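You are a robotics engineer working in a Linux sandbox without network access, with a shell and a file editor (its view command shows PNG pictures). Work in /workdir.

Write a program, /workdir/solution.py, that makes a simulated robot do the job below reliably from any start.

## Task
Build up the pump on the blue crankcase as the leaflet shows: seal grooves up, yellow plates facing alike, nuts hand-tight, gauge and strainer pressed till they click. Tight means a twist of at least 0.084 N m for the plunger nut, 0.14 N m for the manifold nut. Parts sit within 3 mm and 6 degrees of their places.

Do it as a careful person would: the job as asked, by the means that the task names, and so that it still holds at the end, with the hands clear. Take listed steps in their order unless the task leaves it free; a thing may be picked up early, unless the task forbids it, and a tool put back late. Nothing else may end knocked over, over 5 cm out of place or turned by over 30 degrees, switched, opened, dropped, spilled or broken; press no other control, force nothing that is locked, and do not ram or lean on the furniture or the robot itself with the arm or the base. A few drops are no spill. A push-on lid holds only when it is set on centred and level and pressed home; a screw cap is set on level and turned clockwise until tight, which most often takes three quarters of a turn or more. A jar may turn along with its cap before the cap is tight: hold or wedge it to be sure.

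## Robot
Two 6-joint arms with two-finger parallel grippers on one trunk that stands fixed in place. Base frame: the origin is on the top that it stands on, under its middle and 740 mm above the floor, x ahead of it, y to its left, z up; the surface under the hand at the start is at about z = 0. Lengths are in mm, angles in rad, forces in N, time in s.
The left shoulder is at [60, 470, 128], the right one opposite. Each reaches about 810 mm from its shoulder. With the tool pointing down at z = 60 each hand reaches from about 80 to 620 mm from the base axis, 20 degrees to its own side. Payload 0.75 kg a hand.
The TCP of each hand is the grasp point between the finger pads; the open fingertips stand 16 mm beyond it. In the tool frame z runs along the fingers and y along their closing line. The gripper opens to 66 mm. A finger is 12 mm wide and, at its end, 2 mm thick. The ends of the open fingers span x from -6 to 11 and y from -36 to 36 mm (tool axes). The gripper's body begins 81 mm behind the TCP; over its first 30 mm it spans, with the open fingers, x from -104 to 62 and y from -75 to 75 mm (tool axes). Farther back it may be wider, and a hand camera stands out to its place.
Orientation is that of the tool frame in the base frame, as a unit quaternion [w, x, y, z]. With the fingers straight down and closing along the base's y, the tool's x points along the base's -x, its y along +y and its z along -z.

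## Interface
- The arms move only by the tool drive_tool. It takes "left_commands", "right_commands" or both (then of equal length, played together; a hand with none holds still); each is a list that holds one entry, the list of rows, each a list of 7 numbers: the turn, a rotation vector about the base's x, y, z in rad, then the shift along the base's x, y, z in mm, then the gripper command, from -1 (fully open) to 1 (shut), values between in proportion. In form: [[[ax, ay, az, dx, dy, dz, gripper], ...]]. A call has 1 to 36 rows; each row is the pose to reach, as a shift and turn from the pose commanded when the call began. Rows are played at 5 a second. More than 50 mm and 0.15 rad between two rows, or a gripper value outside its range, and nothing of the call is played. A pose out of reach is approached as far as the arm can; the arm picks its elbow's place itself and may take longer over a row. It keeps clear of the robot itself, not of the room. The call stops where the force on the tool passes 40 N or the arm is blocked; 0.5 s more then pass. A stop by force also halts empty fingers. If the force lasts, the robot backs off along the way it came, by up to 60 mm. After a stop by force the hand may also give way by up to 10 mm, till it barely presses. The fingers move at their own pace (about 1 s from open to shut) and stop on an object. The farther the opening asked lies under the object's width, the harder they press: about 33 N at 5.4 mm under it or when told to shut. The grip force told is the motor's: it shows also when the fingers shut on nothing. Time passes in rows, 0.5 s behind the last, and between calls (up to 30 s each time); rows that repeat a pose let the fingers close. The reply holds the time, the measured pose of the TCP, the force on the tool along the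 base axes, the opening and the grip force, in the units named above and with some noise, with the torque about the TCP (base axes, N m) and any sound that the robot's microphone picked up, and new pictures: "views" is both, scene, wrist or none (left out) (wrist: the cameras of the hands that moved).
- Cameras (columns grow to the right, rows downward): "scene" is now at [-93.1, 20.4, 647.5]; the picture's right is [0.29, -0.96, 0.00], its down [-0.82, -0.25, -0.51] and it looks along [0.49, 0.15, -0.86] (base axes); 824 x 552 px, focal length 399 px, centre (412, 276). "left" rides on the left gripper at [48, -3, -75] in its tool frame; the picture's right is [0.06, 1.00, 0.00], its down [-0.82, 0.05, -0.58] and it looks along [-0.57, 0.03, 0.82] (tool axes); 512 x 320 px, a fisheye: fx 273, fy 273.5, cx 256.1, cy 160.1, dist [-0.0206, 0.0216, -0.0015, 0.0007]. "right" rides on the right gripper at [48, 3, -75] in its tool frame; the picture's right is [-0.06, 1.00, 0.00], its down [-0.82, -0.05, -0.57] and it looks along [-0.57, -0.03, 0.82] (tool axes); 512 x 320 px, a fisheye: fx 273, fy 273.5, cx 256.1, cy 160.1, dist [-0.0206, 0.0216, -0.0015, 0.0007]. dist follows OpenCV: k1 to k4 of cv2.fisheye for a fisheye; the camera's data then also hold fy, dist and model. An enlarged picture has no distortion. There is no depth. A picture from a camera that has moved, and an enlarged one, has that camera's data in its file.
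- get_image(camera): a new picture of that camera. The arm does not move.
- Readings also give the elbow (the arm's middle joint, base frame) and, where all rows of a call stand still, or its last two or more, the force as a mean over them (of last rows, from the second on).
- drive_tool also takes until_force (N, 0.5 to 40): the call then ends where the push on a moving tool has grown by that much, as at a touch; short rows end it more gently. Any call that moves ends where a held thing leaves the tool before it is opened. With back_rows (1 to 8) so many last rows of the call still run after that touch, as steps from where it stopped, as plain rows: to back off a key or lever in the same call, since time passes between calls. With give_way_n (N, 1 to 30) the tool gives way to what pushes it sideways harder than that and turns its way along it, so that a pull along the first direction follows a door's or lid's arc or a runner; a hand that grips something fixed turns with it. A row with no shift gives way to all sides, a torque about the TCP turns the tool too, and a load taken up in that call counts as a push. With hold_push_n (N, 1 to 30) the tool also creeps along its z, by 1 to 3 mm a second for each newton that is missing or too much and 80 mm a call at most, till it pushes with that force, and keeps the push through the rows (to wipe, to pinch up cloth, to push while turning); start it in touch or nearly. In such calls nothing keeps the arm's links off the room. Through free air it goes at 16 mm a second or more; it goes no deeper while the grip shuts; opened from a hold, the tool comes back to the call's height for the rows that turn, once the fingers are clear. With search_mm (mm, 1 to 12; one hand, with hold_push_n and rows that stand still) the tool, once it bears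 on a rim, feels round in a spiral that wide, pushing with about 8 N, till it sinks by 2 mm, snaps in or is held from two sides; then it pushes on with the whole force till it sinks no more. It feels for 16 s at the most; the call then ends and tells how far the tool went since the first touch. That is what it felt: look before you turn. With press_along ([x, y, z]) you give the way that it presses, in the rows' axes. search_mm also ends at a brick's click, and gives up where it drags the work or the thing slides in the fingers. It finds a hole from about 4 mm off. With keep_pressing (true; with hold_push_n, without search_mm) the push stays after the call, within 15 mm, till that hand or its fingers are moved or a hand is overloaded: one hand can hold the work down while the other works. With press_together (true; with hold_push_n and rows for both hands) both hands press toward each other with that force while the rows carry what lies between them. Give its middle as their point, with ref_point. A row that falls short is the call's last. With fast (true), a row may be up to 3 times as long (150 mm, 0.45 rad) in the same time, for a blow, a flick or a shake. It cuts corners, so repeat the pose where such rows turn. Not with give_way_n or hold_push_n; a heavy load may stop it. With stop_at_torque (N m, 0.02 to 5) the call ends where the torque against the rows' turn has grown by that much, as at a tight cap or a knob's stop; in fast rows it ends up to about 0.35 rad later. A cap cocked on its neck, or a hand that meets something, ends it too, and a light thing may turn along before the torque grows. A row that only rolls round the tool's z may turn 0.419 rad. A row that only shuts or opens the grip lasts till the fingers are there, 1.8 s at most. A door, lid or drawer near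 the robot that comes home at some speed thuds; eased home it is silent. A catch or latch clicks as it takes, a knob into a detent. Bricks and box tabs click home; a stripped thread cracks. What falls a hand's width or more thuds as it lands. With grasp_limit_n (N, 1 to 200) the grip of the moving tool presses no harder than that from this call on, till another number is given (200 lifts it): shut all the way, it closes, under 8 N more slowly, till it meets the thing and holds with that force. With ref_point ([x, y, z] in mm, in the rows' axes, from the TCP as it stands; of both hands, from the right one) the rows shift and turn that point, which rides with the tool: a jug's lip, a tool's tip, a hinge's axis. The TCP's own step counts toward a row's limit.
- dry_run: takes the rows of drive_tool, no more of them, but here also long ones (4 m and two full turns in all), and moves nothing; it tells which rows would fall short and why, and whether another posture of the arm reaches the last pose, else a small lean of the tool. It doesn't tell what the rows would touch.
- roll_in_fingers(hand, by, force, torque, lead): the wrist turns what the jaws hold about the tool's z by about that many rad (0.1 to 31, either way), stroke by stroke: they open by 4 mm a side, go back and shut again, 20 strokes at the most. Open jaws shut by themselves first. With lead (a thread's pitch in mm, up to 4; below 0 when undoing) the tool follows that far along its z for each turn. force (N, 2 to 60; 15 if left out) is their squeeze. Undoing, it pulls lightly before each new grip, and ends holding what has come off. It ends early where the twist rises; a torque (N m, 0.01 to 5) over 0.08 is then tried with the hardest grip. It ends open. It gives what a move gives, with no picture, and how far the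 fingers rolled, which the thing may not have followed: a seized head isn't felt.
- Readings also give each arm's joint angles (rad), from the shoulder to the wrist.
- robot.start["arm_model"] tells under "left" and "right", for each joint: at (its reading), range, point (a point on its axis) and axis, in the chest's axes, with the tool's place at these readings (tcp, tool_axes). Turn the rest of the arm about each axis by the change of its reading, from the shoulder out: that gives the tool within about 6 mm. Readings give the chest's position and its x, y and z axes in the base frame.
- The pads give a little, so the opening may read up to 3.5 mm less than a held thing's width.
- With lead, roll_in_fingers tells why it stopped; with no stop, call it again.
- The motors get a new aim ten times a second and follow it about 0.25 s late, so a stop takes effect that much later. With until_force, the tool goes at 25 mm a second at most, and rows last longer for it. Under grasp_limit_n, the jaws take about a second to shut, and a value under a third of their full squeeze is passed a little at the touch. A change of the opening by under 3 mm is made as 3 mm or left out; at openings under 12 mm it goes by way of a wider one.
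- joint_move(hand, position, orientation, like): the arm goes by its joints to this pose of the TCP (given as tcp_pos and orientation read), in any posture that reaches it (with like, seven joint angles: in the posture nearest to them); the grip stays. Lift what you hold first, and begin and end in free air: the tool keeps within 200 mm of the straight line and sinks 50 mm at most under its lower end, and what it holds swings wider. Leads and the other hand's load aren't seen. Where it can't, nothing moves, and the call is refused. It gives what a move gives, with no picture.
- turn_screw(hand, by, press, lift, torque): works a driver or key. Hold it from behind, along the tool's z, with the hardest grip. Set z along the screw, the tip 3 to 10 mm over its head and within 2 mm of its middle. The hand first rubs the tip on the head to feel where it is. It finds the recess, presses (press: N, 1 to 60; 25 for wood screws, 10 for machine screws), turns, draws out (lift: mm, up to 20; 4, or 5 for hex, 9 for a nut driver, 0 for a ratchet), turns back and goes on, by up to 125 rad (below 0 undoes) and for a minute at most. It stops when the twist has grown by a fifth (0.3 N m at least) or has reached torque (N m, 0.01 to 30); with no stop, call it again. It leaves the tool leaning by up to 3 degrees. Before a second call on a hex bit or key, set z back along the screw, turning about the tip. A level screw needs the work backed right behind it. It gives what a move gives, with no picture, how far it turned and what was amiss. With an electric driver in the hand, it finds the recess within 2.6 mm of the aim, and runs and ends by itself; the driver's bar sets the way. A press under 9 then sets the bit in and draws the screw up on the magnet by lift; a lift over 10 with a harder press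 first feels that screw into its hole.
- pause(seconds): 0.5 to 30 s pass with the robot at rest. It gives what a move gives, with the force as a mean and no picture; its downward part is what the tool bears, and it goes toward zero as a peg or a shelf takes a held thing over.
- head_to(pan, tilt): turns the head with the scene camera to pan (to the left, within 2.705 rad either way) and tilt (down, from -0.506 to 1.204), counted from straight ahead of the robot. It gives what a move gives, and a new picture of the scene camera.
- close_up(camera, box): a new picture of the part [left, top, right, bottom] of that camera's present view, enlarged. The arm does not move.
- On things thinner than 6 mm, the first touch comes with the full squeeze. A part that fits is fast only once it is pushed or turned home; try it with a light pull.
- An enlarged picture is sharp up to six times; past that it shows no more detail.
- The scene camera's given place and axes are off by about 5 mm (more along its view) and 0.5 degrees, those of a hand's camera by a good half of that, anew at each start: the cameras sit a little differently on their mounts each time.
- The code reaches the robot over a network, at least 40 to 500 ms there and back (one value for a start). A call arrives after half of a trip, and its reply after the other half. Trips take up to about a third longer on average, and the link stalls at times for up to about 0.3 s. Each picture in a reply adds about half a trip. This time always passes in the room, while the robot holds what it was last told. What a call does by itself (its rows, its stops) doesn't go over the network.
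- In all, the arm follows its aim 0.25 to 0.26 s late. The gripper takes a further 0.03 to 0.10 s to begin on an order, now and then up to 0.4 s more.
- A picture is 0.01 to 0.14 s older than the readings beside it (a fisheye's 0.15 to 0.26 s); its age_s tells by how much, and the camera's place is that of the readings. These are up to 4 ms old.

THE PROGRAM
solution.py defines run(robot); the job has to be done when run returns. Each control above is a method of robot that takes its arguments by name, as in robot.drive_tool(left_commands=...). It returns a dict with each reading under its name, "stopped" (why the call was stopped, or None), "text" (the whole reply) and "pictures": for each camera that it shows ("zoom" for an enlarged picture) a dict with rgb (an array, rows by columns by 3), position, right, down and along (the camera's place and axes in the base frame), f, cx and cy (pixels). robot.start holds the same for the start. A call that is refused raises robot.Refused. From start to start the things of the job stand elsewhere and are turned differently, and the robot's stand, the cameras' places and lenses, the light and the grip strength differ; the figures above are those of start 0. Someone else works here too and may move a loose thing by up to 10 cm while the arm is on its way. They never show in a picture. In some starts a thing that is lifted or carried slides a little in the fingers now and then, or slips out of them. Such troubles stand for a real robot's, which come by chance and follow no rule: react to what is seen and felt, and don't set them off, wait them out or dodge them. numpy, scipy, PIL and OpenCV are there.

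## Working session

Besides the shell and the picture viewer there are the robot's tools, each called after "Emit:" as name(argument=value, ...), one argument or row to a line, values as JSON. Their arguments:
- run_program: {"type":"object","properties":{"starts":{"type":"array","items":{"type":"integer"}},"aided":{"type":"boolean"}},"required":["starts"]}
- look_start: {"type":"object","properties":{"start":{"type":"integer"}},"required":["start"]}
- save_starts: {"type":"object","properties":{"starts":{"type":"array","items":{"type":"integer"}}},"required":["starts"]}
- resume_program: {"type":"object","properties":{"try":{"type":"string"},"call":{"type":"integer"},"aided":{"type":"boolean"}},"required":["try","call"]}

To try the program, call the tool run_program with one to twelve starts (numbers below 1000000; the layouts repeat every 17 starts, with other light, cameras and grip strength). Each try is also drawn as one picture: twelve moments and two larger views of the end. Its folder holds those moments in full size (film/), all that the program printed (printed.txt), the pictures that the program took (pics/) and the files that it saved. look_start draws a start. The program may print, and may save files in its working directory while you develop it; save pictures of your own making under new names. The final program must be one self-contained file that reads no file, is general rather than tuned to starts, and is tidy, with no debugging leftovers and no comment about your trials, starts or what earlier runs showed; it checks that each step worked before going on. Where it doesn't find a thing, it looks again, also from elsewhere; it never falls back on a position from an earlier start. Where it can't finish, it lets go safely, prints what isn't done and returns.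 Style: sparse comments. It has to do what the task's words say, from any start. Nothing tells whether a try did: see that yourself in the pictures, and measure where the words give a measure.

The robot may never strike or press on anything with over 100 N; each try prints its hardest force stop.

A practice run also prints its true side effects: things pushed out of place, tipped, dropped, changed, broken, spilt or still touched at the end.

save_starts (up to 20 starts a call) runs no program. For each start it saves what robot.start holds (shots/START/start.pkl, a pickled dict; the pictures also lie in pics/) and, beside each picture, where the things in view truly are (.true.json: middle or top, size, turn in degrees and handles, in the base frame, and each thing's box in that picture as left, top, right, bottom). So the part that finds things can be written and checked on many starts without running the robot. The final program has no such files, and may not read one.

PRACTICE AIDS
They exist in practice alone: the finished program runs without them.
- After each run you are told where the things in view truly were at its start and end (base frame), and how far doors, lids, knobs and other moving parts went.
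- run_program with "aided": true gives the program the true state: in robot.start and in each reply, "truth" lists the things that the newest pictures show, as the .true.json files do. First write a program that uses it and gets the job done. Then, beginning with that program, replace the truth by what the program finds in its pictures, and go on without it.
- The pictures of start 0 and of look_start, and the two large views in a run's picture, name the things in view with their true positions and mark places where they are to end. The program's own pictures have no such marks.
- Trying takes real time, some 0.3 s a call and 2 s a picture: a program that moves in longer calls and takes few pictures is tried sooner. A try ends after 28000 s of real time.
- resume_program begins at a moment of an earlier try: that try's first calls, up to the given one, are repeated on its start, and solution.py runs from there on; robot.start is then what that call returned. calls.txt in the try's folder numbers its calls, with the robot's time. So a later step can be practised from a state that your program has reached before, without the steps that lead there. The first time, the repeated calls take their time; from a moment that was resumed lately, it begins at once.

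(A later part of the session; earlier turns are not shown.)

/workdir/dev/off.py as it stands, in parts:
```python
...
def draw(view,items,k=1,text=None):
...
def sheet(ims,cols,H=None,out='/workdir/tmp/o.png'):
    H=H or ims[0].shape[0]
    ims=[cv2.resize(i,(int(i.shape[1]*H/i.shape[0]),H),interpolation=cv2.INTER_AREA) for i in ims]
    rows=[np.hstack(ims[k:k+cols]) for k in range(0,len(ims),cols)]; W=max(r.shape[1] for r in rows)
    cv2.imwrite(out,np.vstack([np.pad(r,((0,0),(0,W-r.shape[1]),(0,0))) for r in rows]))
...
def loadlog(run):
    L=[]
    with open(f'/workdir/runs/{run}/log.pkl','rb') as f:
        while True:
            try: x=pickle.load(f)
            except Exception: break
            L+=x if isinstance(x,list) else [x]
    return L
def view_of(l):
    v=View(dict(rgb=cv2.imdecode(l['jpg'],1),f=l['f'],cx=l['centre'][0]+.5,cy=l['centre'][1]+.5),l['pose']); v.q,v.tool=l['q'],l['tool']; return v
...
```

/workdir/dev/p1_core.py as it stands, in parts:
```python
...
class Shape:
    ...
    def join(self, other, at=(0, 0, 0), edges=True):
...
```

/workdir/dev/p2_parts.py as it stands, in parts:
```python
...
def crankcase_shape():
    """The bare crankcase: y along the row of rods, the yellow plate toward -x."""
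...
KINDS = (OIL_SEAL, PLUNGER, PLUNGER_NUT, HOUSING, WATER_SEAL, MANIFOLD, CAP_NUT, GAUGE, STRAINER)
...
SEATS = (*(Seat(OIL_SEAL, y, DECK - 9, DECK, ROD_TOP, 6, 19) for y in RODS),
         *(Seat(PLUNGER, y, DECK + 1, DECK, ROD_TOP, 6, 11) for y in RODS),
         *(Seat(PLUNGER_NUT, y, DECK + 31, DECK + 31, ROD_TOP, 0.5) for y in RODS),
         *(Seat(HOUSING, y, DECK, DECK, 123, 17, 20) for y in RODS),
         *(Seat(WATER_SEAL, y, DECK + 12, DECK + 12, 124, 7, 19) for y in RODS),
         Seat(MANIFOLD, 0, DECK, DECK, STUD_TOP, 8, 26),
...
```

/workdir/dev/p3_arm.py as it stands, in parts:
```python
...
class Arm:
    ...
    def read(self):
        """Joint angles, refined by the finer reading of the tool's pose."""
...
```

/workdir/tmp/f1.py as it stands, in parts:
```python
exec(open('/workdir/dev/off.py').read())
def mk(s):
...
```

Emit:
run_program(
  starts=[0,1,2,3,5,6,7],
)

```text
start 0: the program ran to its end; ended at 1113 s after 527 calls; force stops 4, the hardest at 45 N; side effects: none; picture: runs/031_start0/film.png
truly, at the start (base frame, mm): oil seal middle [114.0, 195.0, 4.0], turned 106.0 degrees; ceramic plunger middle [358.0, 158.0, 15.0], turned -38.0 degrees; seal housing middle [74.0, 136.0, 6.0], turned 48.0 degrees; water seal middle [320.0, -45.0, 5.0], turned -178.0 degrees; oil seal middle [118.0, 340.0, 4.0], turned 164.0 degrees; ceramic plunger middle [278.0, 363.0, 15.0], turned -100.0 degrees; seal housing middle [430.0, 104.0, 6.0], turned -146.0 degrees; water seal middle [182.0, 28.0, 5.0], turned -80.0 degrees; oil seal middle [363.0, 287.0, 4.0], turned -81.0 degrees; ceramic plunger middle [422.0, 183.0, 15.0], turned 82.0 degrees; seal housing middle [294.0, -183.0, 6.0], turned 66.0 degrees;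 water seal middle [344.0, -103.0, 5.0], turned -30.0 degrees; pump manifold middle [453.0, -75.0, 26.0], turned 100.0 degrees; plunger nut middle [475.0, 198.0, 6.0], turned 56.0 degrees; plunger nut middle [484.0, 466.0, 6.0], turned 72.0 degrees; plunger nut middle [317.0, 377.0, 6.0], turned -56.0 degrees
truly, at the end (base frame, mm): oil seal middle [114.0, 195.0, 4.0], turned 106.0 degrees; ceramic plunger middle [358.0, 158.0, 15.0], turned -38.0 degrees; seal housing middle [74.0, 136.0, 6.0], turned 48.0 degrees; water seal middle [320.0, -45.0, 5.0], turned -178.0 degrees; oil seal middle [118.0, 340.0, 4.0], turned 164.0 degrees; ceramic plunger middle [278.0, 363.0, 15.0], turned -100.0 degrees; seal housing middle [430.0, 104.0, 6.0], turned -146.0 degrees; water seal middle [182.0, 28.0, 5.0], turned -80.0 degrees; oil seal middle [363.0, 287.0, 4.0], turned -81.0 degrees; ceramic plunger middle [422.0, 183.0, 15.0], turned 82.0 degrees; seal housing middle [294.0, -183.0, 6.0], turned 66.0 degrees; water seal middle [344.0, -103.0, 5.0], turned -30.0 degrees; pump manifold middle [275.0, 150.0, 108.0], turned -90.0 degrees; plunger nut middle [475.0, 198.0, 6.0], turned 56.0 degrees; plunger nut middle [484.0, 466.0, 6.0], turned 72.0 degrees; plunger nut middle [317.0, 377.0, 6.0], turned -56.0 degrees
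TROUBLE the manifold nut is not where it was 238.6 [wall 152 cpu 21]
TROUBLE the manifold nut is not where it was 268.9 [wall 167 cpu 25]
TROUBLE the manifold nut is not where it was 298.9 [wall 181 cpu 28]
TROUBLE the manifold nut is not in the hand 698.6 [wall 425 cpu 42]
END calls 527 [wall 703 cpu 51] MB 145

start 1: the program ran to its end; ended at 567 s after 314 calls; force stops 4, the hardest at 42 N; side effects: none; picture: runs/031_start1/film.png
truly, at the start (base frame, mm): oil seal middle [374.0, 410.0, 4.0], turned -12.0 degrees; ceramic plunger middle [204.0, -42.0, 15.0], turned -174.0 degrees; seal housing middle [173.0, -210.0, 6.0], turned -137.0 degrees; water seal middle [154.0, -74.0, 5.0], turned 175.0 degrees; oil seal middle [407.0, 74.0, 4.0], turned -79.0 degrees; ceramic plunger middle [357.0, 183.0, 15.0], turned -65.0 degrees; seal housing middle [328.0, -107.0, 6.0], turned 48.0 degrees; water seal middle [326.0, -171.0, 5.0], turned -33.0 degrees; oil seal middle [174.0, 299.0, 4.0], turned -171.0 degrees; ceramic plunger middle [148.0, 42.0, 15.0], turned -174.0 degrees; seal housing middle [233.0, -222.0, 6.0], turned 49.0 degrees; water seal middle [391.0, -140.0, 5.0], turned 160.0 degrees; pump manifold middle [456.0, -106.0, 26.0], turned -91.0 degrees; plunger nut middle [408.0, -11.0, 6.0], turned 164.0 degrees; plunger nut middle [189.0, 55.0, 6.0], turned 78.0 degrees; plunger nut middle [133.0, 204.0, 6.0], turned -84.0 degrees
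truly, at the end (base frame, mm): oil seal middle [374.0, 410.0, 4.0], turned -12.0 degrees; ceramic plunger middle [204.0, -42.0, 15.0], turned -174.0 degrees; seal housing middle [173.0, -210.0, 6.0], turned -137.0 degrees; water seal middle [154.0, -74.0, 5.0], turned 175.0 degrees; oil seal middle [407.0, 74.0, 4.0], turned -79.0 degrees; ceramic plunger middle [357.0, 183.0, 15.0], turned -65.0 degrees; seal housing middle [328.0, -107.0, 6.0], turned 48.0 degrees; water seal middle [326.0, -171.0, 5.0], turned -33.0 degrees; oil seal middle [174.0, 299.0, 4.0], turned -171.0 degrees; ceramic plunger middle [148.0, 42.0, 15.0], turned -174.0 degrees; seal housing middle [233.0, -222.0, 6.0], turned 49.0 degrees; water seal middle [391.0, -140.0, 5.0], turned 160.0 degrees; pump manifold middle [275.0, 50.0, 108.0], turned -90.0 degrees; plunger nut middle [408.0, -11.0, 6.0], turned 164.0 degrees; plunger nut middle [189.0, 55.0, 6.0], turned 78.0 degrees; plunger nut middle [133.0, 204.0, 6.0], turned -84.0 degrees
TROUBLE the strainer is not where it was 200.0 [wall 120 cpu 16]
TROUBLE the strainer is not where it was 219.9 [wall 131 cpu 18]
TROUBLE the strainer is not where it was 240.5 [wall 143 cpu 19]
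TROUBLE the strainer is not where it was 260.6 [wall 154 cpu 21]
TROUBLE the strainer is not where it was 280.8 [wall 164 cpu 23]
TROUBLE the strainer is not where it was 300.8 [wall 174 cpu 25]
TROUBLE the strainer is not where it was 321.0 [wall 184 cpu 27]
TROUBLE the strainer is not where it was 341.1 [wall 195 cpu 29]
TROUBLE the strainer is not where it was 361.4 [wall 208 cpu 31]
END calls 314 [wall 375 cpu 38] MB 145

start 2: the program ran to its end; ended at 588 s after 290 calls; force stops 0; side effects: none; picture: runs/031_start2/film.png
truly, at the start (base frame, mm): oil seal middle [203.0, 36.0, 4.0], turned 7.0 degrees; ceramic plunger middle [114.0, -59.0, 15.0], turned 96.0 degrees; seal housing middle [151.0, -126.0, 6.0], turned -88.0 degrees; water seal middle [277.0, -189.0, 5.0], turned -149.0 degrees; oil seal middle [267.0, 273.0, 4.0], turned 65.0 degrees; ceramic plunger middle [433.0, 71.0, 15.0], turned 121.0 degrees; seal housing middle [217.0, -166.0, 6.0], turned 124.0 degrees; water seal middle [382.0, 66.0, 5.0], turned -155.0 degrees; oil seal middle [234.0, 168.0, 4.0], turned -17.0 degrees; ceramic plunger middle [407.0, 1.0, 15.0], turned -152.0 degrees; seal housing middle [78.0, -347.0, 6.0], turned -24.0 degrees; water seal middle [291.0, -268.0, 5.0], turned -123.0 degrees; pump manifold middle [432.0, -282.0, 26.0], turned -67.0 degrees; plunger nut middle [172.0, 189.0, 6.0], turned 160.0 degrees; plunger nut middle [475.0, 271.0, 6.0], turned -8.0 degrees; plunger nut middle [153.0, 77.0, 6.0], turned 161.0 degrees
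truly, at the end (base frame, mm): oil seal middle [203.0, 36.0, 4.0], turned 7.0 degrees; ceramic plunger middle [114.0, -59.0, 15.0], turned 96.0 degrees; seal housing middle [275.0, -42.0, 88.0], turned 8.0 degrees; water seal middle [277.0, -189.0, 5.0], turned -149.0 degrees; oil seal middle [267.0, 273.0, 4.0], turned 65.0 degrees; ceramic plunger middle [275.0, -42.0, 98.0], turned 31.0 degrees; seal housing middle [217.0, -166.0, 6.0], turned 124.0 degrees; water seal middle [275.0, -42.0, 99.0], turned -112.0 degrees; oil seal middle [234.0, 168.0, 4.0], turned -17.0 degrees; ceramic plunger middle [407.0, 1.0, 15.0], turned -152.0 degrees; seal housing middle [78.0, -347.0, 6.0], turned -24.0 degrees; water seal middle [291.0, -268.0, 5.0], turned -123.0 degrees; pump manifold middle [432.0, -282.0, 26.0], turned -67.0 degrees; plunger nut middle [172.0, 189.0, 6.0], turned 160.0 degrees; plunger nut middle [475.0, 271.0, 6.0], turned -8.0 degrees; plunger nut middle [275.0, -42.0, 119.0], turned 129.0 degrees
TROUBLE the plunger nut is not in the hand 236.0 [wall 133 cpu 21]
END calls 290 [wall 321 cpu 30] MB 142

start 3: the program ran to its end; ended at 701 s after 353 calls; force stops 0; side effects: none; picture: runs/031_start3/film.png
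truly, at the start (base frame, mm): oil seal middle [139.0, 287.0, 4.0], turned 115.0 degrees; ceramic plunger middle [167.0, -60.0, 15.0], turned 147.0 degrees; seal housing middle [195.0, 197.0, 6.0], turned 91.0 degrees; water seal middle [444.0, 98.0, 5.0], turned 9.0 degrees; oil seal middle [352.0, 189.0, 4.0], turned -100.0 degrees; ceramic plunger middle [99.0, 85.0, 15.0], turned 113.0 degrees; seal housing middle [319.0, -114.0, 6.0], turned 131.0 degrees; water seal middle [91.0, -178.0, 5.0], turned -90.0 degrees; oil seal middle [119.0, -44.0, 4.0], turned 142.0 degrees; ceramic plunger middle [243.0, 309.0, 15.0], turned 61.0 degrees; seal housing middle [353.0, 9.0, 6.0], turned 2.0 degrees; water seal middle [173.0, 72.0, 5.0], turned 117.0 degrees; pump manifold middle [434.0, -134.0, 26.0], turned 79.0 degrees; plunger nut middle [415.0, 31.0, 6.0], turned -59.0 degrees; plunger nut middle [254.0, 211.0, 6.0], turned 63.0 degrees; plunger nut middle [368.0, 236.0, 6.0], turned -4.0 degrees
truly, at the end (base frame, mm): oil seal middle [139.0, 287.0, 4.0], turned 115.0 degrees; ceramic plunger middle [275.0, 50.0, 98.0], turned -111.0 degrees; seal housing middle [275.0, 50.0, 88.0], turned 143.0 degrees; water seal middle [444.0, 99.0, 5.0], turned 12.0 degrees; oil seal middle [352.0, 189.0, 4.0], turned -100.0 degrees; ceramic plunger middle [99.0, 85.0, 15.0], turned 113.0 degrees; seal housing middle [319.0, -114.0, 6.0], turned 131.0 degrees; water seal middle [275.0, 50.0, 99.0], turned -28.0 degrees; oil seal middle [275.0, 50.0, 77.0], turned 40.0 degrees; ceramic plunger middle [243.0, 309.0, 15.0], turned 61.0 degrees; seal housing middle [353.0, 9.0, 6.0], turned 2.0 degrees; water seal middle [173.0, 72.0, 5.0], turned 117.0 degrees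; pump manifold middle [434.0, -134.0, 26.0], turned 79.0 degrees; plunger nut middle [415.0, 31.0, 6.0], turned -59.0 degrees; plunger nut middle [254.0, 211.0, 6.0], turned 63.0 degrees; plunger nut middle [275.0, 50.0, 119.0], turned 170.0 degrees
TROUBLE the water seal is not in the hand 609.6 [wall 313 cpu 27]
END calls 353 [wall 365 cpu 31] MB 143

start 5: the program ran to its end; ended at 218 s after 101 calls; force stops 0; side effects: none; picture: runs/031_start5/film.png
truly, at the start (base frame, mm): oil seal middle [367.0, 98.0, 4.0], turned -175.0 degrees; ceramic plunger middle [451.0, 162.0, 15.0], turned 20.0 degrees; seal housing middle [335.0, 29.0, 6.0], turned -8.0 degrees; water seal middle [394.0, 187.0, 5.0], turned 69.0 degrees; oil seal middle [155.0, 140.0, 4.0], turned 78.0 degrees; ceramic plunger middle [286.0, 550.0, 15.0], turned 53.0 degrees; seal housing middle [346.0, 231.0, 6.0], turned 179.0 degrees; water seal middle [337.0, 140.0, 5.0], turned 10.0 degrees; oil seal middle [142.0, 255.0, 4.0], turned 10.0 degrees; ceramic plunger middle [411.0, 318.0, 15.0], turned -42.0 degrees; seal housing middle [283.0, 54.0, 6.0], turned 69.0 degrees; water seal middle [408.0, 20.0, 5.0], turned 157.0 degrees; pump manifold middle [50.0, 157.0, 26.0], turned 85.0 degrees; plunger nut middle [469.0, 402.0, 6.0], turned 41.0 degrees; plunger nut middle [460.0, 320.0, 6.0], turned 88.0 degrees; plunger nut middle [231.0, 424.0, 6.0], turned 138.0 degrees
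truly, at the end (base frame, mm): oil seal middle [367.0, 98.0, 4.0], turned -175.0 degrees; ceramic plunger middle [451.0, 162.0, 15.0], turned 20.0 degrees; seal housing middle [335.0, 29.0, 6.0], turned -8.0 degrees; water seal middle [394.0, 187.0, 5.0], turned 69.0 degrees; oil seal middle [155.0, 140.0, 4.0], turned 78.0 degrees; ceramic plunger middle [286.0, 550.0, 15.0], turned 53.0 degrees; seal housing middle [346.0, 231.0, 6.0], turned 179.0 degrees; water seal middle [337.0, 140.0, 5.0], turned 10.0 degrees; oil seal middle [142.0, 255.0, 4.0], turned 10.0 degrees; ceramic plunger middle [411.0, 318.0, 15.0], turned -42.0 degrees; seal housing middle [283.0, 54.0, 6.0], turned 69.0 degrees; water seal middle [408.0, 20.0, 5.0], turned 157.0 degrees; pump manifold middle [274.0, 251.0, 108.0], turned -90.0 degrees; plunger nut middle [469.0, 402.0, 6.0], turned 41.0 degrees; plunger nut middle [460.0, 320.0, 6.0], turned 88.0 degrees; plunger nut middle [231.0, 424.0, 6.0], turned 138.0 degrees
Not done (no strainer can be gripped): strainer, gauge, manifold nut
TROUBLE the strainer is not where it was 208.8 [wall 128 cpu 23]
TROUBLE no strainer can be gripped 217.1 [wall 214 cpu 94]
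TROUBLE no strainer can be gripped 217.1 [wall 290 cpu 164]
TROUBLE no strainer can be gripped 217.1 [wall 360 cpu 232]
TROUBLE no strainer can be gripped 217.1 [wall 436 cpu 307]
TROUBLE no strainer can be gripped 217.1 [wall 514 cpu 384]
TROUBLE no strainer can be gripped 217.1 [wall 587 cpu 458]
TROUBLE no strainer can be gripped 217.1 [wall 654 cpu 524]
TROUBLE no strainer can be gripped 217.1 [wall 721 cpu 591]
TROUBLE no strainer can be gripped 217.1 [wall 806 cpu 676]
TROUBLE no strainer can be gripped 217.1 [wall 889 cpu 760]
TROUBLE no strainer can be gripped 217.1 [wall 988 cpu 858]
TROUBLE no strainer can be gripped 217.1 [wall 1075 cpu 946]
END calls 101 [wall 1075 cpu 946] MB 143

start 6: the program ran to its end; ended at 923 s after 403 calls; force stops 1, the hardest at 40 N; side effects: none; picture: runs/031_start6/film.png
truly, at the start (base frame, mm): oil seal middle [375.0, 350.0, 4.0], turned 84.0 degrees; ceramic plunger middle [211.0, 243.0, 15.0], turned 105.0 degrees; seal housing middle [166.0, -105.0, 6.0], turned -27.0 degrees; water seal middle [270.0, -233.0, 5.0], turned 11.0 degrees; oil seal middle [155.0, 30.0, 4.0], turned -70.0 degrees; ceramic plunger middle [408.0, 22.0, 15.0], turned 84.0 degrees; seal housing middle [185.0, -234.0, 6.0], turned -33.0 degrees; water seal middle [172.0, -55.0, 5.0], turned -73.0 degrees; oil seal middle [315.0, 126.0, 4.0], turned -29.0 degrees; ceramic plunger middle [575.0, 240.0, 15.0], turned 124.0 degrees; seal housing middle [205.0, -336.0, 6.0], turned 179.0 degrees; water seal middle [364.0, -4.0, 5.0], turned -108.0 degrees; pump manifold middle [336.0, -345.0, 26.0], turned 14.0 degrees; plunger nut middle [340.0, -75.0, 6.0], turned -14.0 degrees; plunger nut middle [173.0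, 106.0, 6.0], turned 141.0 degrees; plunger nut middle [365.0, 120.0, 6.0], turned -101.0 degrees
truly, at the end (base frame, mm): oil seal middle [375.0, 350.0, 4.0], turned 84.0 degrees; ceramic plunger middle [211.0, 243.0, 15.0], turned 105.0 degrees; seal housing middle [275.0, -8.0, 88.0], turned -74.0 degrees; water seal middle [275.0, -7.0, 99.0], turned -52.0 degrees; oil seal middle [275.0, -8.0, 77.0], turned -135.0 degrees; ceramic plunger middle [275.0, -8.0, 98.0], turned 71.0 degrees; seal housing middle [185.0, -234.0, 6.0], turned -33.0 degrees; water seal middle [172.0, -55.0, 5.0], turned -73.0 degrees; oil seal middle [315.0, 126.0, 4.0], turned -29.0 degrees; ceramic plunger middle [575.0, 240.0, 15.0], turned 124.0 degrees; seal housing middle [205.0, -336.0, 6.0], turned 179.0 degrees; water seal middle [363.0, -6.0, 5.0], turned -105.0 degrees; pump manifold middle [336.0, -345.0, 26.0], turned 14.0 degrees; plunger nut middle [340.0, -75.0, 6.0], turned -14.0 degrees; plunger nut middle [173.0, 106.0, 6.0], turned 141.0 degrees; plunger nut middle [275.0, -8.0, 119.0], turned -110.0 degrees
TROUBLE the water seal is not where it was 390.2 [wall 194 cpu 28]
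TROUBLE the water seal is not where it was 410.2 [wall 207 cpu 31]
TROUBLE the water seal is not in the hand 442.2 [wall 223 cpu 35]
TROUBLE the water seal is not in the hand 473.2 [wall 238 cpu 38]
TROUBLE the water seal is not in the hand 504.1 [wall 253 cpu 40]
TROUBLE the water seal is not where it was 525.1 [wall 265 cpu 42]
END calls 403 [wall 457 cpu 51] MB 147

start 7: the program ran to its end; ended at 755 s after 292 calls; force stops 3, the hardest at 40 N; side effects: none; picture: runs/031_start7/film.png
truly, at the start (base frame, mm): oil seal middle [394.0, 169.0, 4.0], turned -178.0 degrees; ceramic plunger middle [477.0, 90.0, 15.0], turned -58.0 degrees; seal housing middle [205.0, -92.0, 6.0], turned -51.0 degrees; water seal middle [446.0, -49.0, 5.0], turned -154.0 degrees; oil seal middle [152.0, 194.0, 4.0], turned -29.0 degrees; ceramic plunger middle [156.0, 130.0, 15.0], turned -138.0 degrees; seal housing middle [160.0, 70.0, 6.0], turned -44.0 degrees; water seal middle [434.0, -127.0, 5.0], turned -11.0 degrees; oil seal middle [356.0, 281.0, 4.0], turned 31.0 degrees; ceramic plunger middle [480.0, 230.0, 15.0], turned 51.0 degrees; seal housing middle [149.0, -184.0, 6.0], turned -120.0 degrees; water seal middle [343.0, 73.0, 5.0], turned 99.0 degrees; pump manifold middle [291.0, -159.0, 26.0], turned -105.0 degrees; plunger nut middle [310.0, 277.0, 6.0], turned -152.0 degrees; plunger nut middle [411.0, 433.0, 6.0], turned 21.0 degrees; plunger nut middle [270.0, 284.0, 6.0], turned 1.0 degrees
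truly, at the end (base frame, mm): oil seal middle [394.0, 169.0, 4.0], turned -178.0 degrees; ceramic plunger middle [477.0, 90.0, 15.0], turned -58.0 degrees; seal housing middle [205.0, -92.0, 6.0], turned -51.0 degrees; water seal middle [446.0, -49.0, 5.0], turned -154.0 degrees; oil seal middle [152.0, 194.0, 4.0], turned -29.0 degrees; ceramic plunger middle [156.0, 130.0, 15.0], turned -138.0 degrees; seal housing middle [160.0, 70.0, 6.0], turned -44.0 degrees; water seal middle [434.0, -127.0, 5.0], turned -11.0 degrees; oil seal middle [356.0, 281.0, 4.0], turned 31.0 degrees; ceramic plunger middle [480.0, 230.0, 15.0], turned 51.0 degrees; seal housing middle [149.0, -184.0, 6.0], turned -120.0 degrees; water seal middle [343.0, 73.0, 5.0], turned 99.0 degrees; pump manifold middle [275.0, 99.0, 108.0], turned -90.0 degrees; plunger nut middle [310.0, 277.0, 6.0], turned -152.0 degrees; plunger nut middle [411.0, 433.0, 6.0], turned 21.0 degrees; plunger nut middle [270.0, 284.0, 6.0], turned 1.0 degrees
Not done (the manifold nut is not where it was): manifold nut, manifold nut
ere it was 168.4 [wall 88 cpu 16]
TROUBLE the manifold nut is not in the hand 302.8 [wall 166 cpu 22]
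TROUBLE the manifold nut could not be turned 368.4 [wall 190 cpu 23]
TROUBLE the manifold nut could not be turned 460.6 [wall 240 cpu 31]
TROUBLE the manifold nut is not where it was 488.8 [wall 255 cpu 35]
TROUBLE the manifold nut is not where it was 524.8 [wall 272 cpu 40]
TROUBLE the manifold nut is not where it was 562.2 [wall 291 cpu 44]
TROUBLE the manifold nut is not where it was 595.0 [wall 307 cpu 48]
TROUBLE the manifold nut is not where it was 623.2 [wall 323 cpu 52]
TROUBLE the manifold nut is not where it was 658.0 [wall 340 cpu 56]
TROUBLE the manifold nut is not where it was 689.5 [wall 356 cpu 60]
TROUBLE the manifold nut is not where it was 714.3 [wall 370 cpu 64]
TROUBLE the manifold nut is not where it was 740.8 [wall 383 cpu 68]
END calls 292 [wall 388 cpu 68] MB 150
```

```bash
cd /workdir; cut -c1-260 runs/031_start1/say.txt | grep -v '^ *#' | grep -v "    lower" | head -150
```

```text
calibrated left 8 [-3.14 -0.79 -0.54] 59.6
calibrated right 8 [-14.57   5.09  -0.38] 110.6
SURVEY [270.18  50.53   0.  ] -0.004 [('pump manifold', 451.0, -106.0, np.float64(0.74)), ('oil seal', 402.0, 75.0, np.float64(0.97)), ('oil seal', 170.0, 300.0, np.float64(0.96)), ('oil seal', 371.0, 411.0, np.float64(0.95)), ('seal housing', 167.0, -210.0, n
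cwd /workdir/runs/031_start1 mode [15, 18, 19]
PLAN pump manifold [ 451.02 -105.85   26.08] -> 0 right lean 0.4 merit 13.496 t 117.0 [wall 70 cpu 13]
  see pump manifold [ 447.84 -107.16   -2.69] moved [-3.18 -1.31 -2.77] 0.988
  see pump manifold [ 447.79 -107.18   -2.65] moved [-0.05 -0.02  0.04] 0.987
    settled 0 [-0.61  0.48 -0.97 -0.26 -0.76 -4.75]
    settled 4 [ -1.02   0.62   0.15 -16.2   -1.27   2.56]
  shut 38.0 22.9 [-0.66  0.65  0.05] 137.1
  held [16.26  0.   44.88] change [-0.    0.44 -0.54  0.24  0.09 -0.01] 0.986 38.0
  pump [ 0.26  0.05  1.03 -0.14  0.24 -0.08] 0.971 130.139
    settled 3 [ 0.37  0.1  -0.26 -3.69 -1.62 -0.08]
  peck (0, 0, 0) -0.322 38.0 157.0
  home -0.873 38.0 175.2
    press 10 [3.7, 8.9, 7.8] [270.08  46.9  129.55] 0
  pressed -0.841 38.0
  seated [ 0.05 -0.61 -0.82] 0.982 209.105
DONE pump manifold 0 high -0.819 t 183.0 [wall 113 cpu 15]
PLAN strainer [468.7  276.36  11.07] -> 21 left lean -1.2 merit 14.3 t 183.0 [wall 113 cpu 15]
  see strainer [487.18 273.45  10.5 ] moved [ 1.76 -1.96 -0.58] 0.462
  see strainer [486.9  273.25  10.61] moved [-0.28 -0.2   0.11] 0.388
TROUBLE the strainer is not where it was 200.0 [wall 120 cpu 16]
SEARCH [467.12 275.59   0.  ] [('strainer', 469.0, 276.0, 0, np.float64(0.81))] lacking 0 208.7
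PLAN strainer [468.74 276.39  11.06] -> 21 left lean -1.2 merit 14.3 t 208.7 [wall 126 cpu 17]
  see strainer [486.89 273.47  10.54] moved [ 1.42 -2.01 -0.52] 0.454
  see strainer [486.82 273.29  10.38] moved [-0.06 -0.18 -0.16] 0.395
TROUBLE the strainer is not where it was 219.9 [wall 131 cpu 18]
SEARCH [466.73 275.71   0.  ] [('strainer', 469.0, 276.0, 0, np.float64(0.82))] lacking 0 229.2
PLAN strainer [468.6  276.4   11.04] -> 21 left lean -1.2 merit 14.9 t 229.2 [wall 137 cpu 19]
  see strainer [486.83 273.39  10.57] moved [ 1.5  -2.07 -0.48] 0.47
  see strainer [486.75 273.4   10.48] moved [-0.08  0.01 -0.09] 0.361
TROUBLE the strainer is not where it was 240.5 [wall 143 cpu 19]
SEARCH [467.81 277.13   0.  ] [('strainer', 469.0, 276.0, 0, np.float64(0.81))] lacking 0 249.3
PLAN strainer [468.7  276.4   11.05] -> 21 left lean -1.2 merit 14.9 t 249.3 [wall 149 cpu 21]
  see strainer [486.82 273.34  10.41] moved [ 1.4  -2.13 -0.64] 0.468
  see strainer [487.12 273.35  10.2 ] moved [ 0.3   0.01 -0.21] 0.337
TROUBLE the strainer is not where it was 260.6 [wall 154 cpu 21]
SEARCH [468.39 275.05   0.  ] [('strainer', 469.0, 276.0, 0, np.float64(0.82))] lacking 0 269.6
PLAN strainer [468.67 276.37  11.06] -> 21 left lean -1.2 merit 14.3 t 269.6 [wall 159 cpu 23]
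  see strainer [486.83 273.56  10.62] moved [ 1.43 -1.93 -0.45] 0.503
  see strainer [486.91 273.4   10.56] moved [ 0.08 -0.15 -0.06] 0.409
TROUBLE the strainer is not where it was 280.8 [wall 164 cpu 23]
SEARCH [466.71 276.41   0.  ] [('strainer', 469.0, 276.0, 0, np.float64(0.81))] lacking 0 289.5
PLAN strainer [468.69 276.39  11.06] -> 21 left lean -1.2 merit 14.9 t 289.5 [wall 169 cpu 25]
  see strainer [487.17 273.54  10.39] moved [ 1.75 -1.93 -0.67] 0.478
  see strainer [486.94 273.43  10.52] moved [-0.23 -0.11  0.12] 0.377
TROUBLE the strainer is not where it was 300.8 [wall 174 cpu 25]
SEARCH [467.56 276.24   0.  ] [('strainer', 469.0, 276.0, 0, np.float64(0.84))] lacking 0 309.6
PLAN strainer [468.88 276.4   11.  ] -> 21 left lean -1.2 merit 14.7 t 309.6 [wall 179 cpu 26]
  see strainer [486.7  273.28  10.65] moved [ 1.09 -2.28 -0.35] 0.466
  see strainer [486.69 273.41  10.73] moved [-0.01  0.13  0.08] 0.396
TROUBLE the strainer is not where it was 321.0 [wall 184 cpu 27]
SEARCH [468.51 277.58   0.  ] [('strainer', 469.0, 276.0, 0, np.float64(0.82))] lacking 0 329.6
PLAN strainer [468.66 276.37  11.06] -> 21 left lean -1.2 merit 14.3 t 329.6 [wall 190 cpu 29]
  see strainer [486.86 273.34  10.37] moved [ 1.47 -2.13 -0.7 ] 0.466
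  see strainer [486.79 273.42  10.54] moved [-0.07  0.09  0.17] 0.366
TROUBLE the strainer is not where it was 341.1 [wall 195 cpu 29]
SEARCH [467.9  276.49   0.  ] [('strainer', 469.0, 276.0, 0, np.float64(0.84))] lacking 0 350.1
PLAN strainer [468.7  276.39  11.05] -> 21 left lean -1.2 merit 14.3 t 350.1 [wall 203 cpu 31]
  see strainer [486.85 273.26  10.41] moved [ 1.43 -2.19 -0.65] 0.467
  see strainer [486.71 273.39  10.64] moved [-0.15  0.13  0.23] 0.39
TROUBLE the strainer is not where it was 361.4 [wall 208 cpu 31]
SEARCH [467.56 275.42   0.  ] [('strainer', 469.0, 276.0, 0, np.float64(0.8))] lacking 0 370.9
PLAN strainer [468.67 276.39  11.05] -> 21 left lean -1.2 merit 14.9 t 370.9 [wall 214 cpu 33]
  see strainer [486.76 272.17  10.37] moved [ 1.37 -3.28 -0.69] 0.461
  see strainer [486.71 273.38  10.62] moved [-0.05  1.21  0.25] 0.423
    settled 1 [0.32 0.38 1.13 0.66 3.76 2.72]
    settled 2 [ 0.98 -0.59 -0.24  5.36 -1.03  5.05]
  shut 20.6 23.2 [ 1.74 -0.23 -0.09] 389.0
  held [-20.62   0.06  22.21] change [ 0.31  0.06 -1.61 -0.1  -1.76  0.  ] 0.473 20.6
  pump [ 0.21 -4.34  2.34 -1.18 -0.19 -0.38] 0.905 78.71
    settled 3 [ -0.17   0.7   -0.83   0.57  -2.56 -14.72]
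  peck (0, 0, 0) 0.767 20.6 407.2
  home -0.489 20.6 413.4
  TEXT 214 drive_tool ['heard: snap']
    press 15 [-1.7, 0.8, 24.9] [260.03  64.54 148.71] 0
  pressed -1.506 20.6
    press 24 [0.0, -4.8, 32.9] [260.29  64.83 143.04] 0
  pressed -6.843 20.6
  STOPPED 218 drive_tool stopped in row 13 (left hand): the force on the tool passed its limit at 40 N (the readings are from after the stop); the commanded pose is now the measured one
    press 32 [-0.2, -3.4, 1.0] [260.07  64.85 143.14] 0
  pressed -6.83 20.6
  seated [-0.27  0.15 -0.32] 0.548 49.855
    settled 3 [-0.28  0.22 -0.8   4.53 -8.41 -2.17]
  before tamp -0.404 15.4
    press 22 [-1.7, 3.0, 33.3] [267.39  69.61 172.6 ] 0
  after tamp -0.077 15.4
    settled 1 [-0.3  -0.59 -1.03 -0.31  2.66  0.05]
  before tamp -0.263 16.2
  STOPPED 244 drive_tool stopped in row 11 (left hand): the force on the tool passed its limit at 40 N (the readings are from after the stop); the commanded pose is now the measured one
    press 32 [2.1, -3.9, 4.5] [267.28  70.3  172.92] 0
  after tamp -0.124 15.9
  seated [ 0.36  0.68 -0.77] 0.503 45.264
DONE strainer 21 high -0.771 t 462.2 [wall 295 cpu 35]
PLAN gauge [245.26 202.1   22.78] -> -21 left lean 0 merit 15.327 t 462.2 [wall 295 cpu 36]
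  see gauge [247.16 202.5   -0.12] moved [ 1.89  0.41 -0.4 ] 0.793
  see gauge [247.45 202.54  -0.6 ] moved [ 0.29  0.04 -0.49] 0.828
    settled 0 [  1.15   0.71  -0.92  -8.13  -2.32 -48.28]
    settled 0 [ 0.52 -0.45  0.02 -1.51 -4.07  4.29]
  shut 39.4 23.2 [ 0.48 -0.75  0.11] 484.8
  held [ 3.58 -0.62 48.85] change [-0.1  -0.61 -0.87 -0.58  0.18  0.  ] 0.865 39.4
  pump [-0.3   0.13  0.75  0.09 -0.08 -0.12] 0.918 122.973
    settled 3 [ 0.24 -0.38 -0.69 -7.99 -3.1   0.67]
  peck (0, 0, 0) 0.302 39.4 501.2
  home -0.509 39.4 511.6
  TEXT 279 drive_tool ['heard: snap']
    press 15 [5.5, -8.5, 23.7] [271.44  31.16 169.41] 0
  pressed -1.873 39.4
    press 24 [5.1, -7.7, 28.0] [272.09  31.86 156.38] 0
  pressed -15.155 39.4
  STOPPED 283 drive_tool stopped in row 13 (left hand): the force on the tool passed its limit at 42 N (the readings are from after the stop); the commanded pose is now the measured one
    press 32 [-0.7, 1.7, 0.3] [272.21  31.94 150.93] 0
  pressed -20.529 39.4
  seated [-0.22 -0.07 -0.46] 0.2 17.412
    settled 2 [ 0.31  0.06 -0.01 -4.42 -2.88 -0.08]
  before tamp -2.797 26.4
    press 22 [0.8, -1.3, 36.3] [272.84  29.59 179.79] 0
  after tamp -2.822 26.4
    settled 2 [-0.08  0.7  -1.38  3.51  1.41 -1.25]
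  before tamp -3.282 26.4
  STOPPED 308 drive_tool stopped in row 11 (left hand): the force on the tool passed its limit at 40 N (the readings are from after the stop); the commanded pose is now the measured one
    press 32 [1.8, -2.9, 2.6] [271.18  31.86 180.42] 0
  after tamp -3.193 26.4
  seated [-0.43 -0.57 -1.49] 0.883 74.174
DONE gauge -21 high -1.492 t 557.9 [wall 372 cpu 38]
END calls 314 [wall 375 cpu 38] MB 145
```

View /workdir/runs/031_start0/film.png

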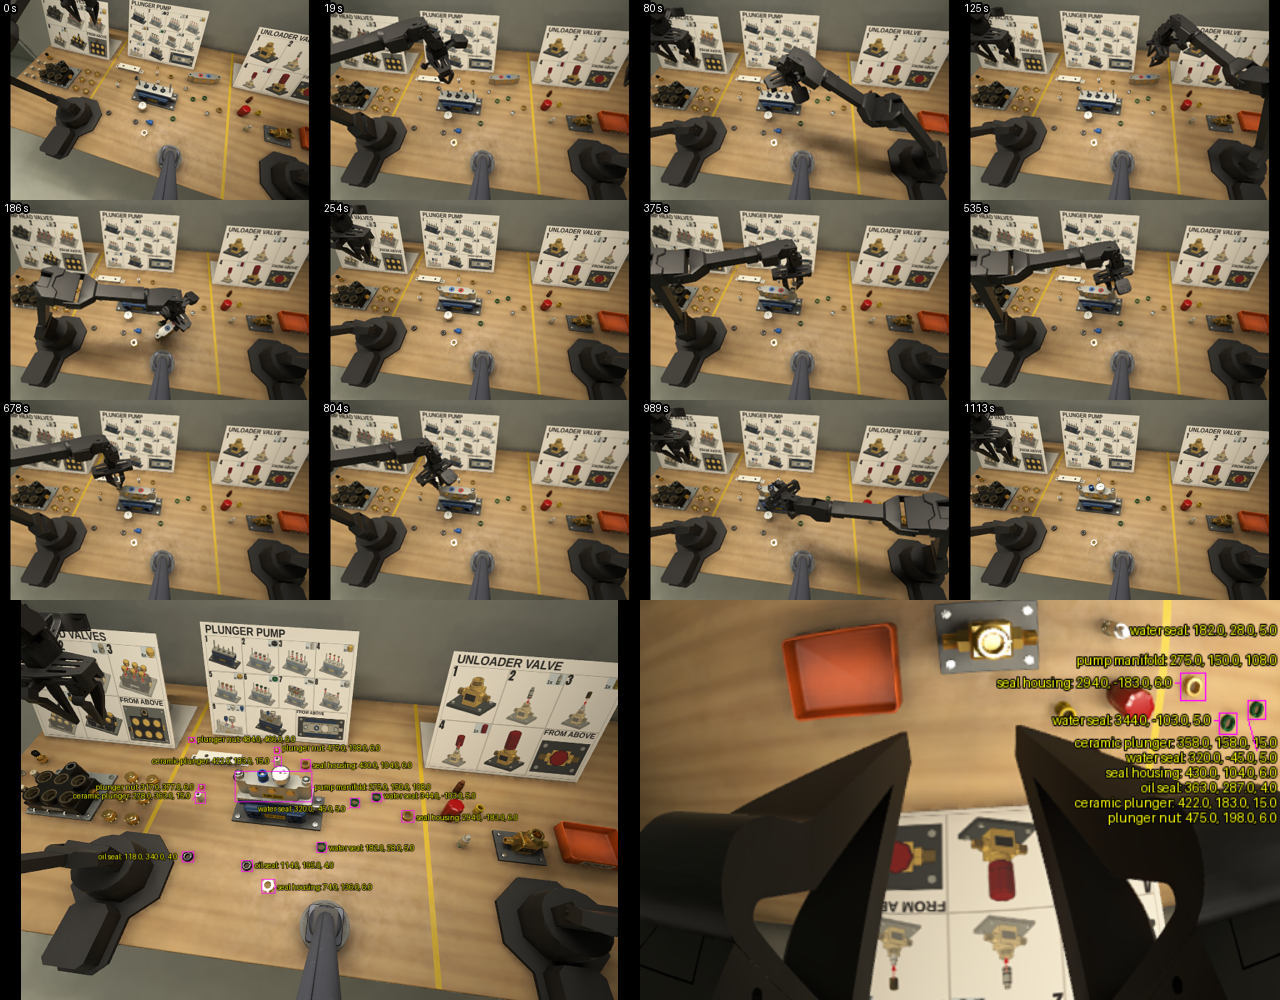

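```bash
cd /workdir; cat > tmp/v.py <<'EOF'
# usage: v.py cols height run:idx,idx,... [run:tag=see/kind=strainer/max]
exec(open('/workdir/dev/off.py').read())
cols,H=int(sys.argv[1]),int(sys.argv[2]); ims=[]
K={k.name:k for k in KINDS}
for a in sys.argv[3:]:
    run,sel=a.split(':'); L=loadlog(run)
    if '=' in sel:
        c=dict(x.split('=') for x in sel.split('/')); n=int(c.pop('n',99)); sk=int(c.pop('skip',0))
        idx=[i for i,l in enumerate(L) if all(v in str(l.get(k)) for k,v in c.items())][sk:sk+n]
    else: idx=[int(x) for x in sel.split(',')]
    for i in idx:
        l=L[i]; v=view_of(l); items=[]
        if 'kind' in l and not os.environ.get('RAW'): items=[(K[l['kind']].shape,l['fit'],(0,0,255))]
        if l['tag']=='pump':
            sh=crankcase_shape()
            for s in l['filled']: sh.join(SEATS[s].kind.shape,(0,SEATS[s].y,SEATS[s].z),edges=s==15)
            items=[(sh,l['fit'],(0,0,255))]
        if l['tag']=='note': items=[(K[n].shape,p,(0,0,255)) for n,p,m in l['parts']]
        ims.append(draw(v,items,1,'%s #%d %s %.2f'%(run[4:].replace('start','s'),i,l['tag'],l.get('share',0))))
sheet(ims,cols,H)
EOF
python tmp/v.py 4 380 031_start1:tag=see/kind=strainer/n=2 031_start1:tag=held/kind=strainer 031_start1:tag=seated/kind=strainer/n=1 031_start5:tag=see/kind=strainer/n=2 031_start0:tag=see/kind=strainer/n=2  031_start7:tag=see/kind=nut/n=2 "031_start0:tag=see/kind=nut/n=2"
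```

```text
(no output)
```

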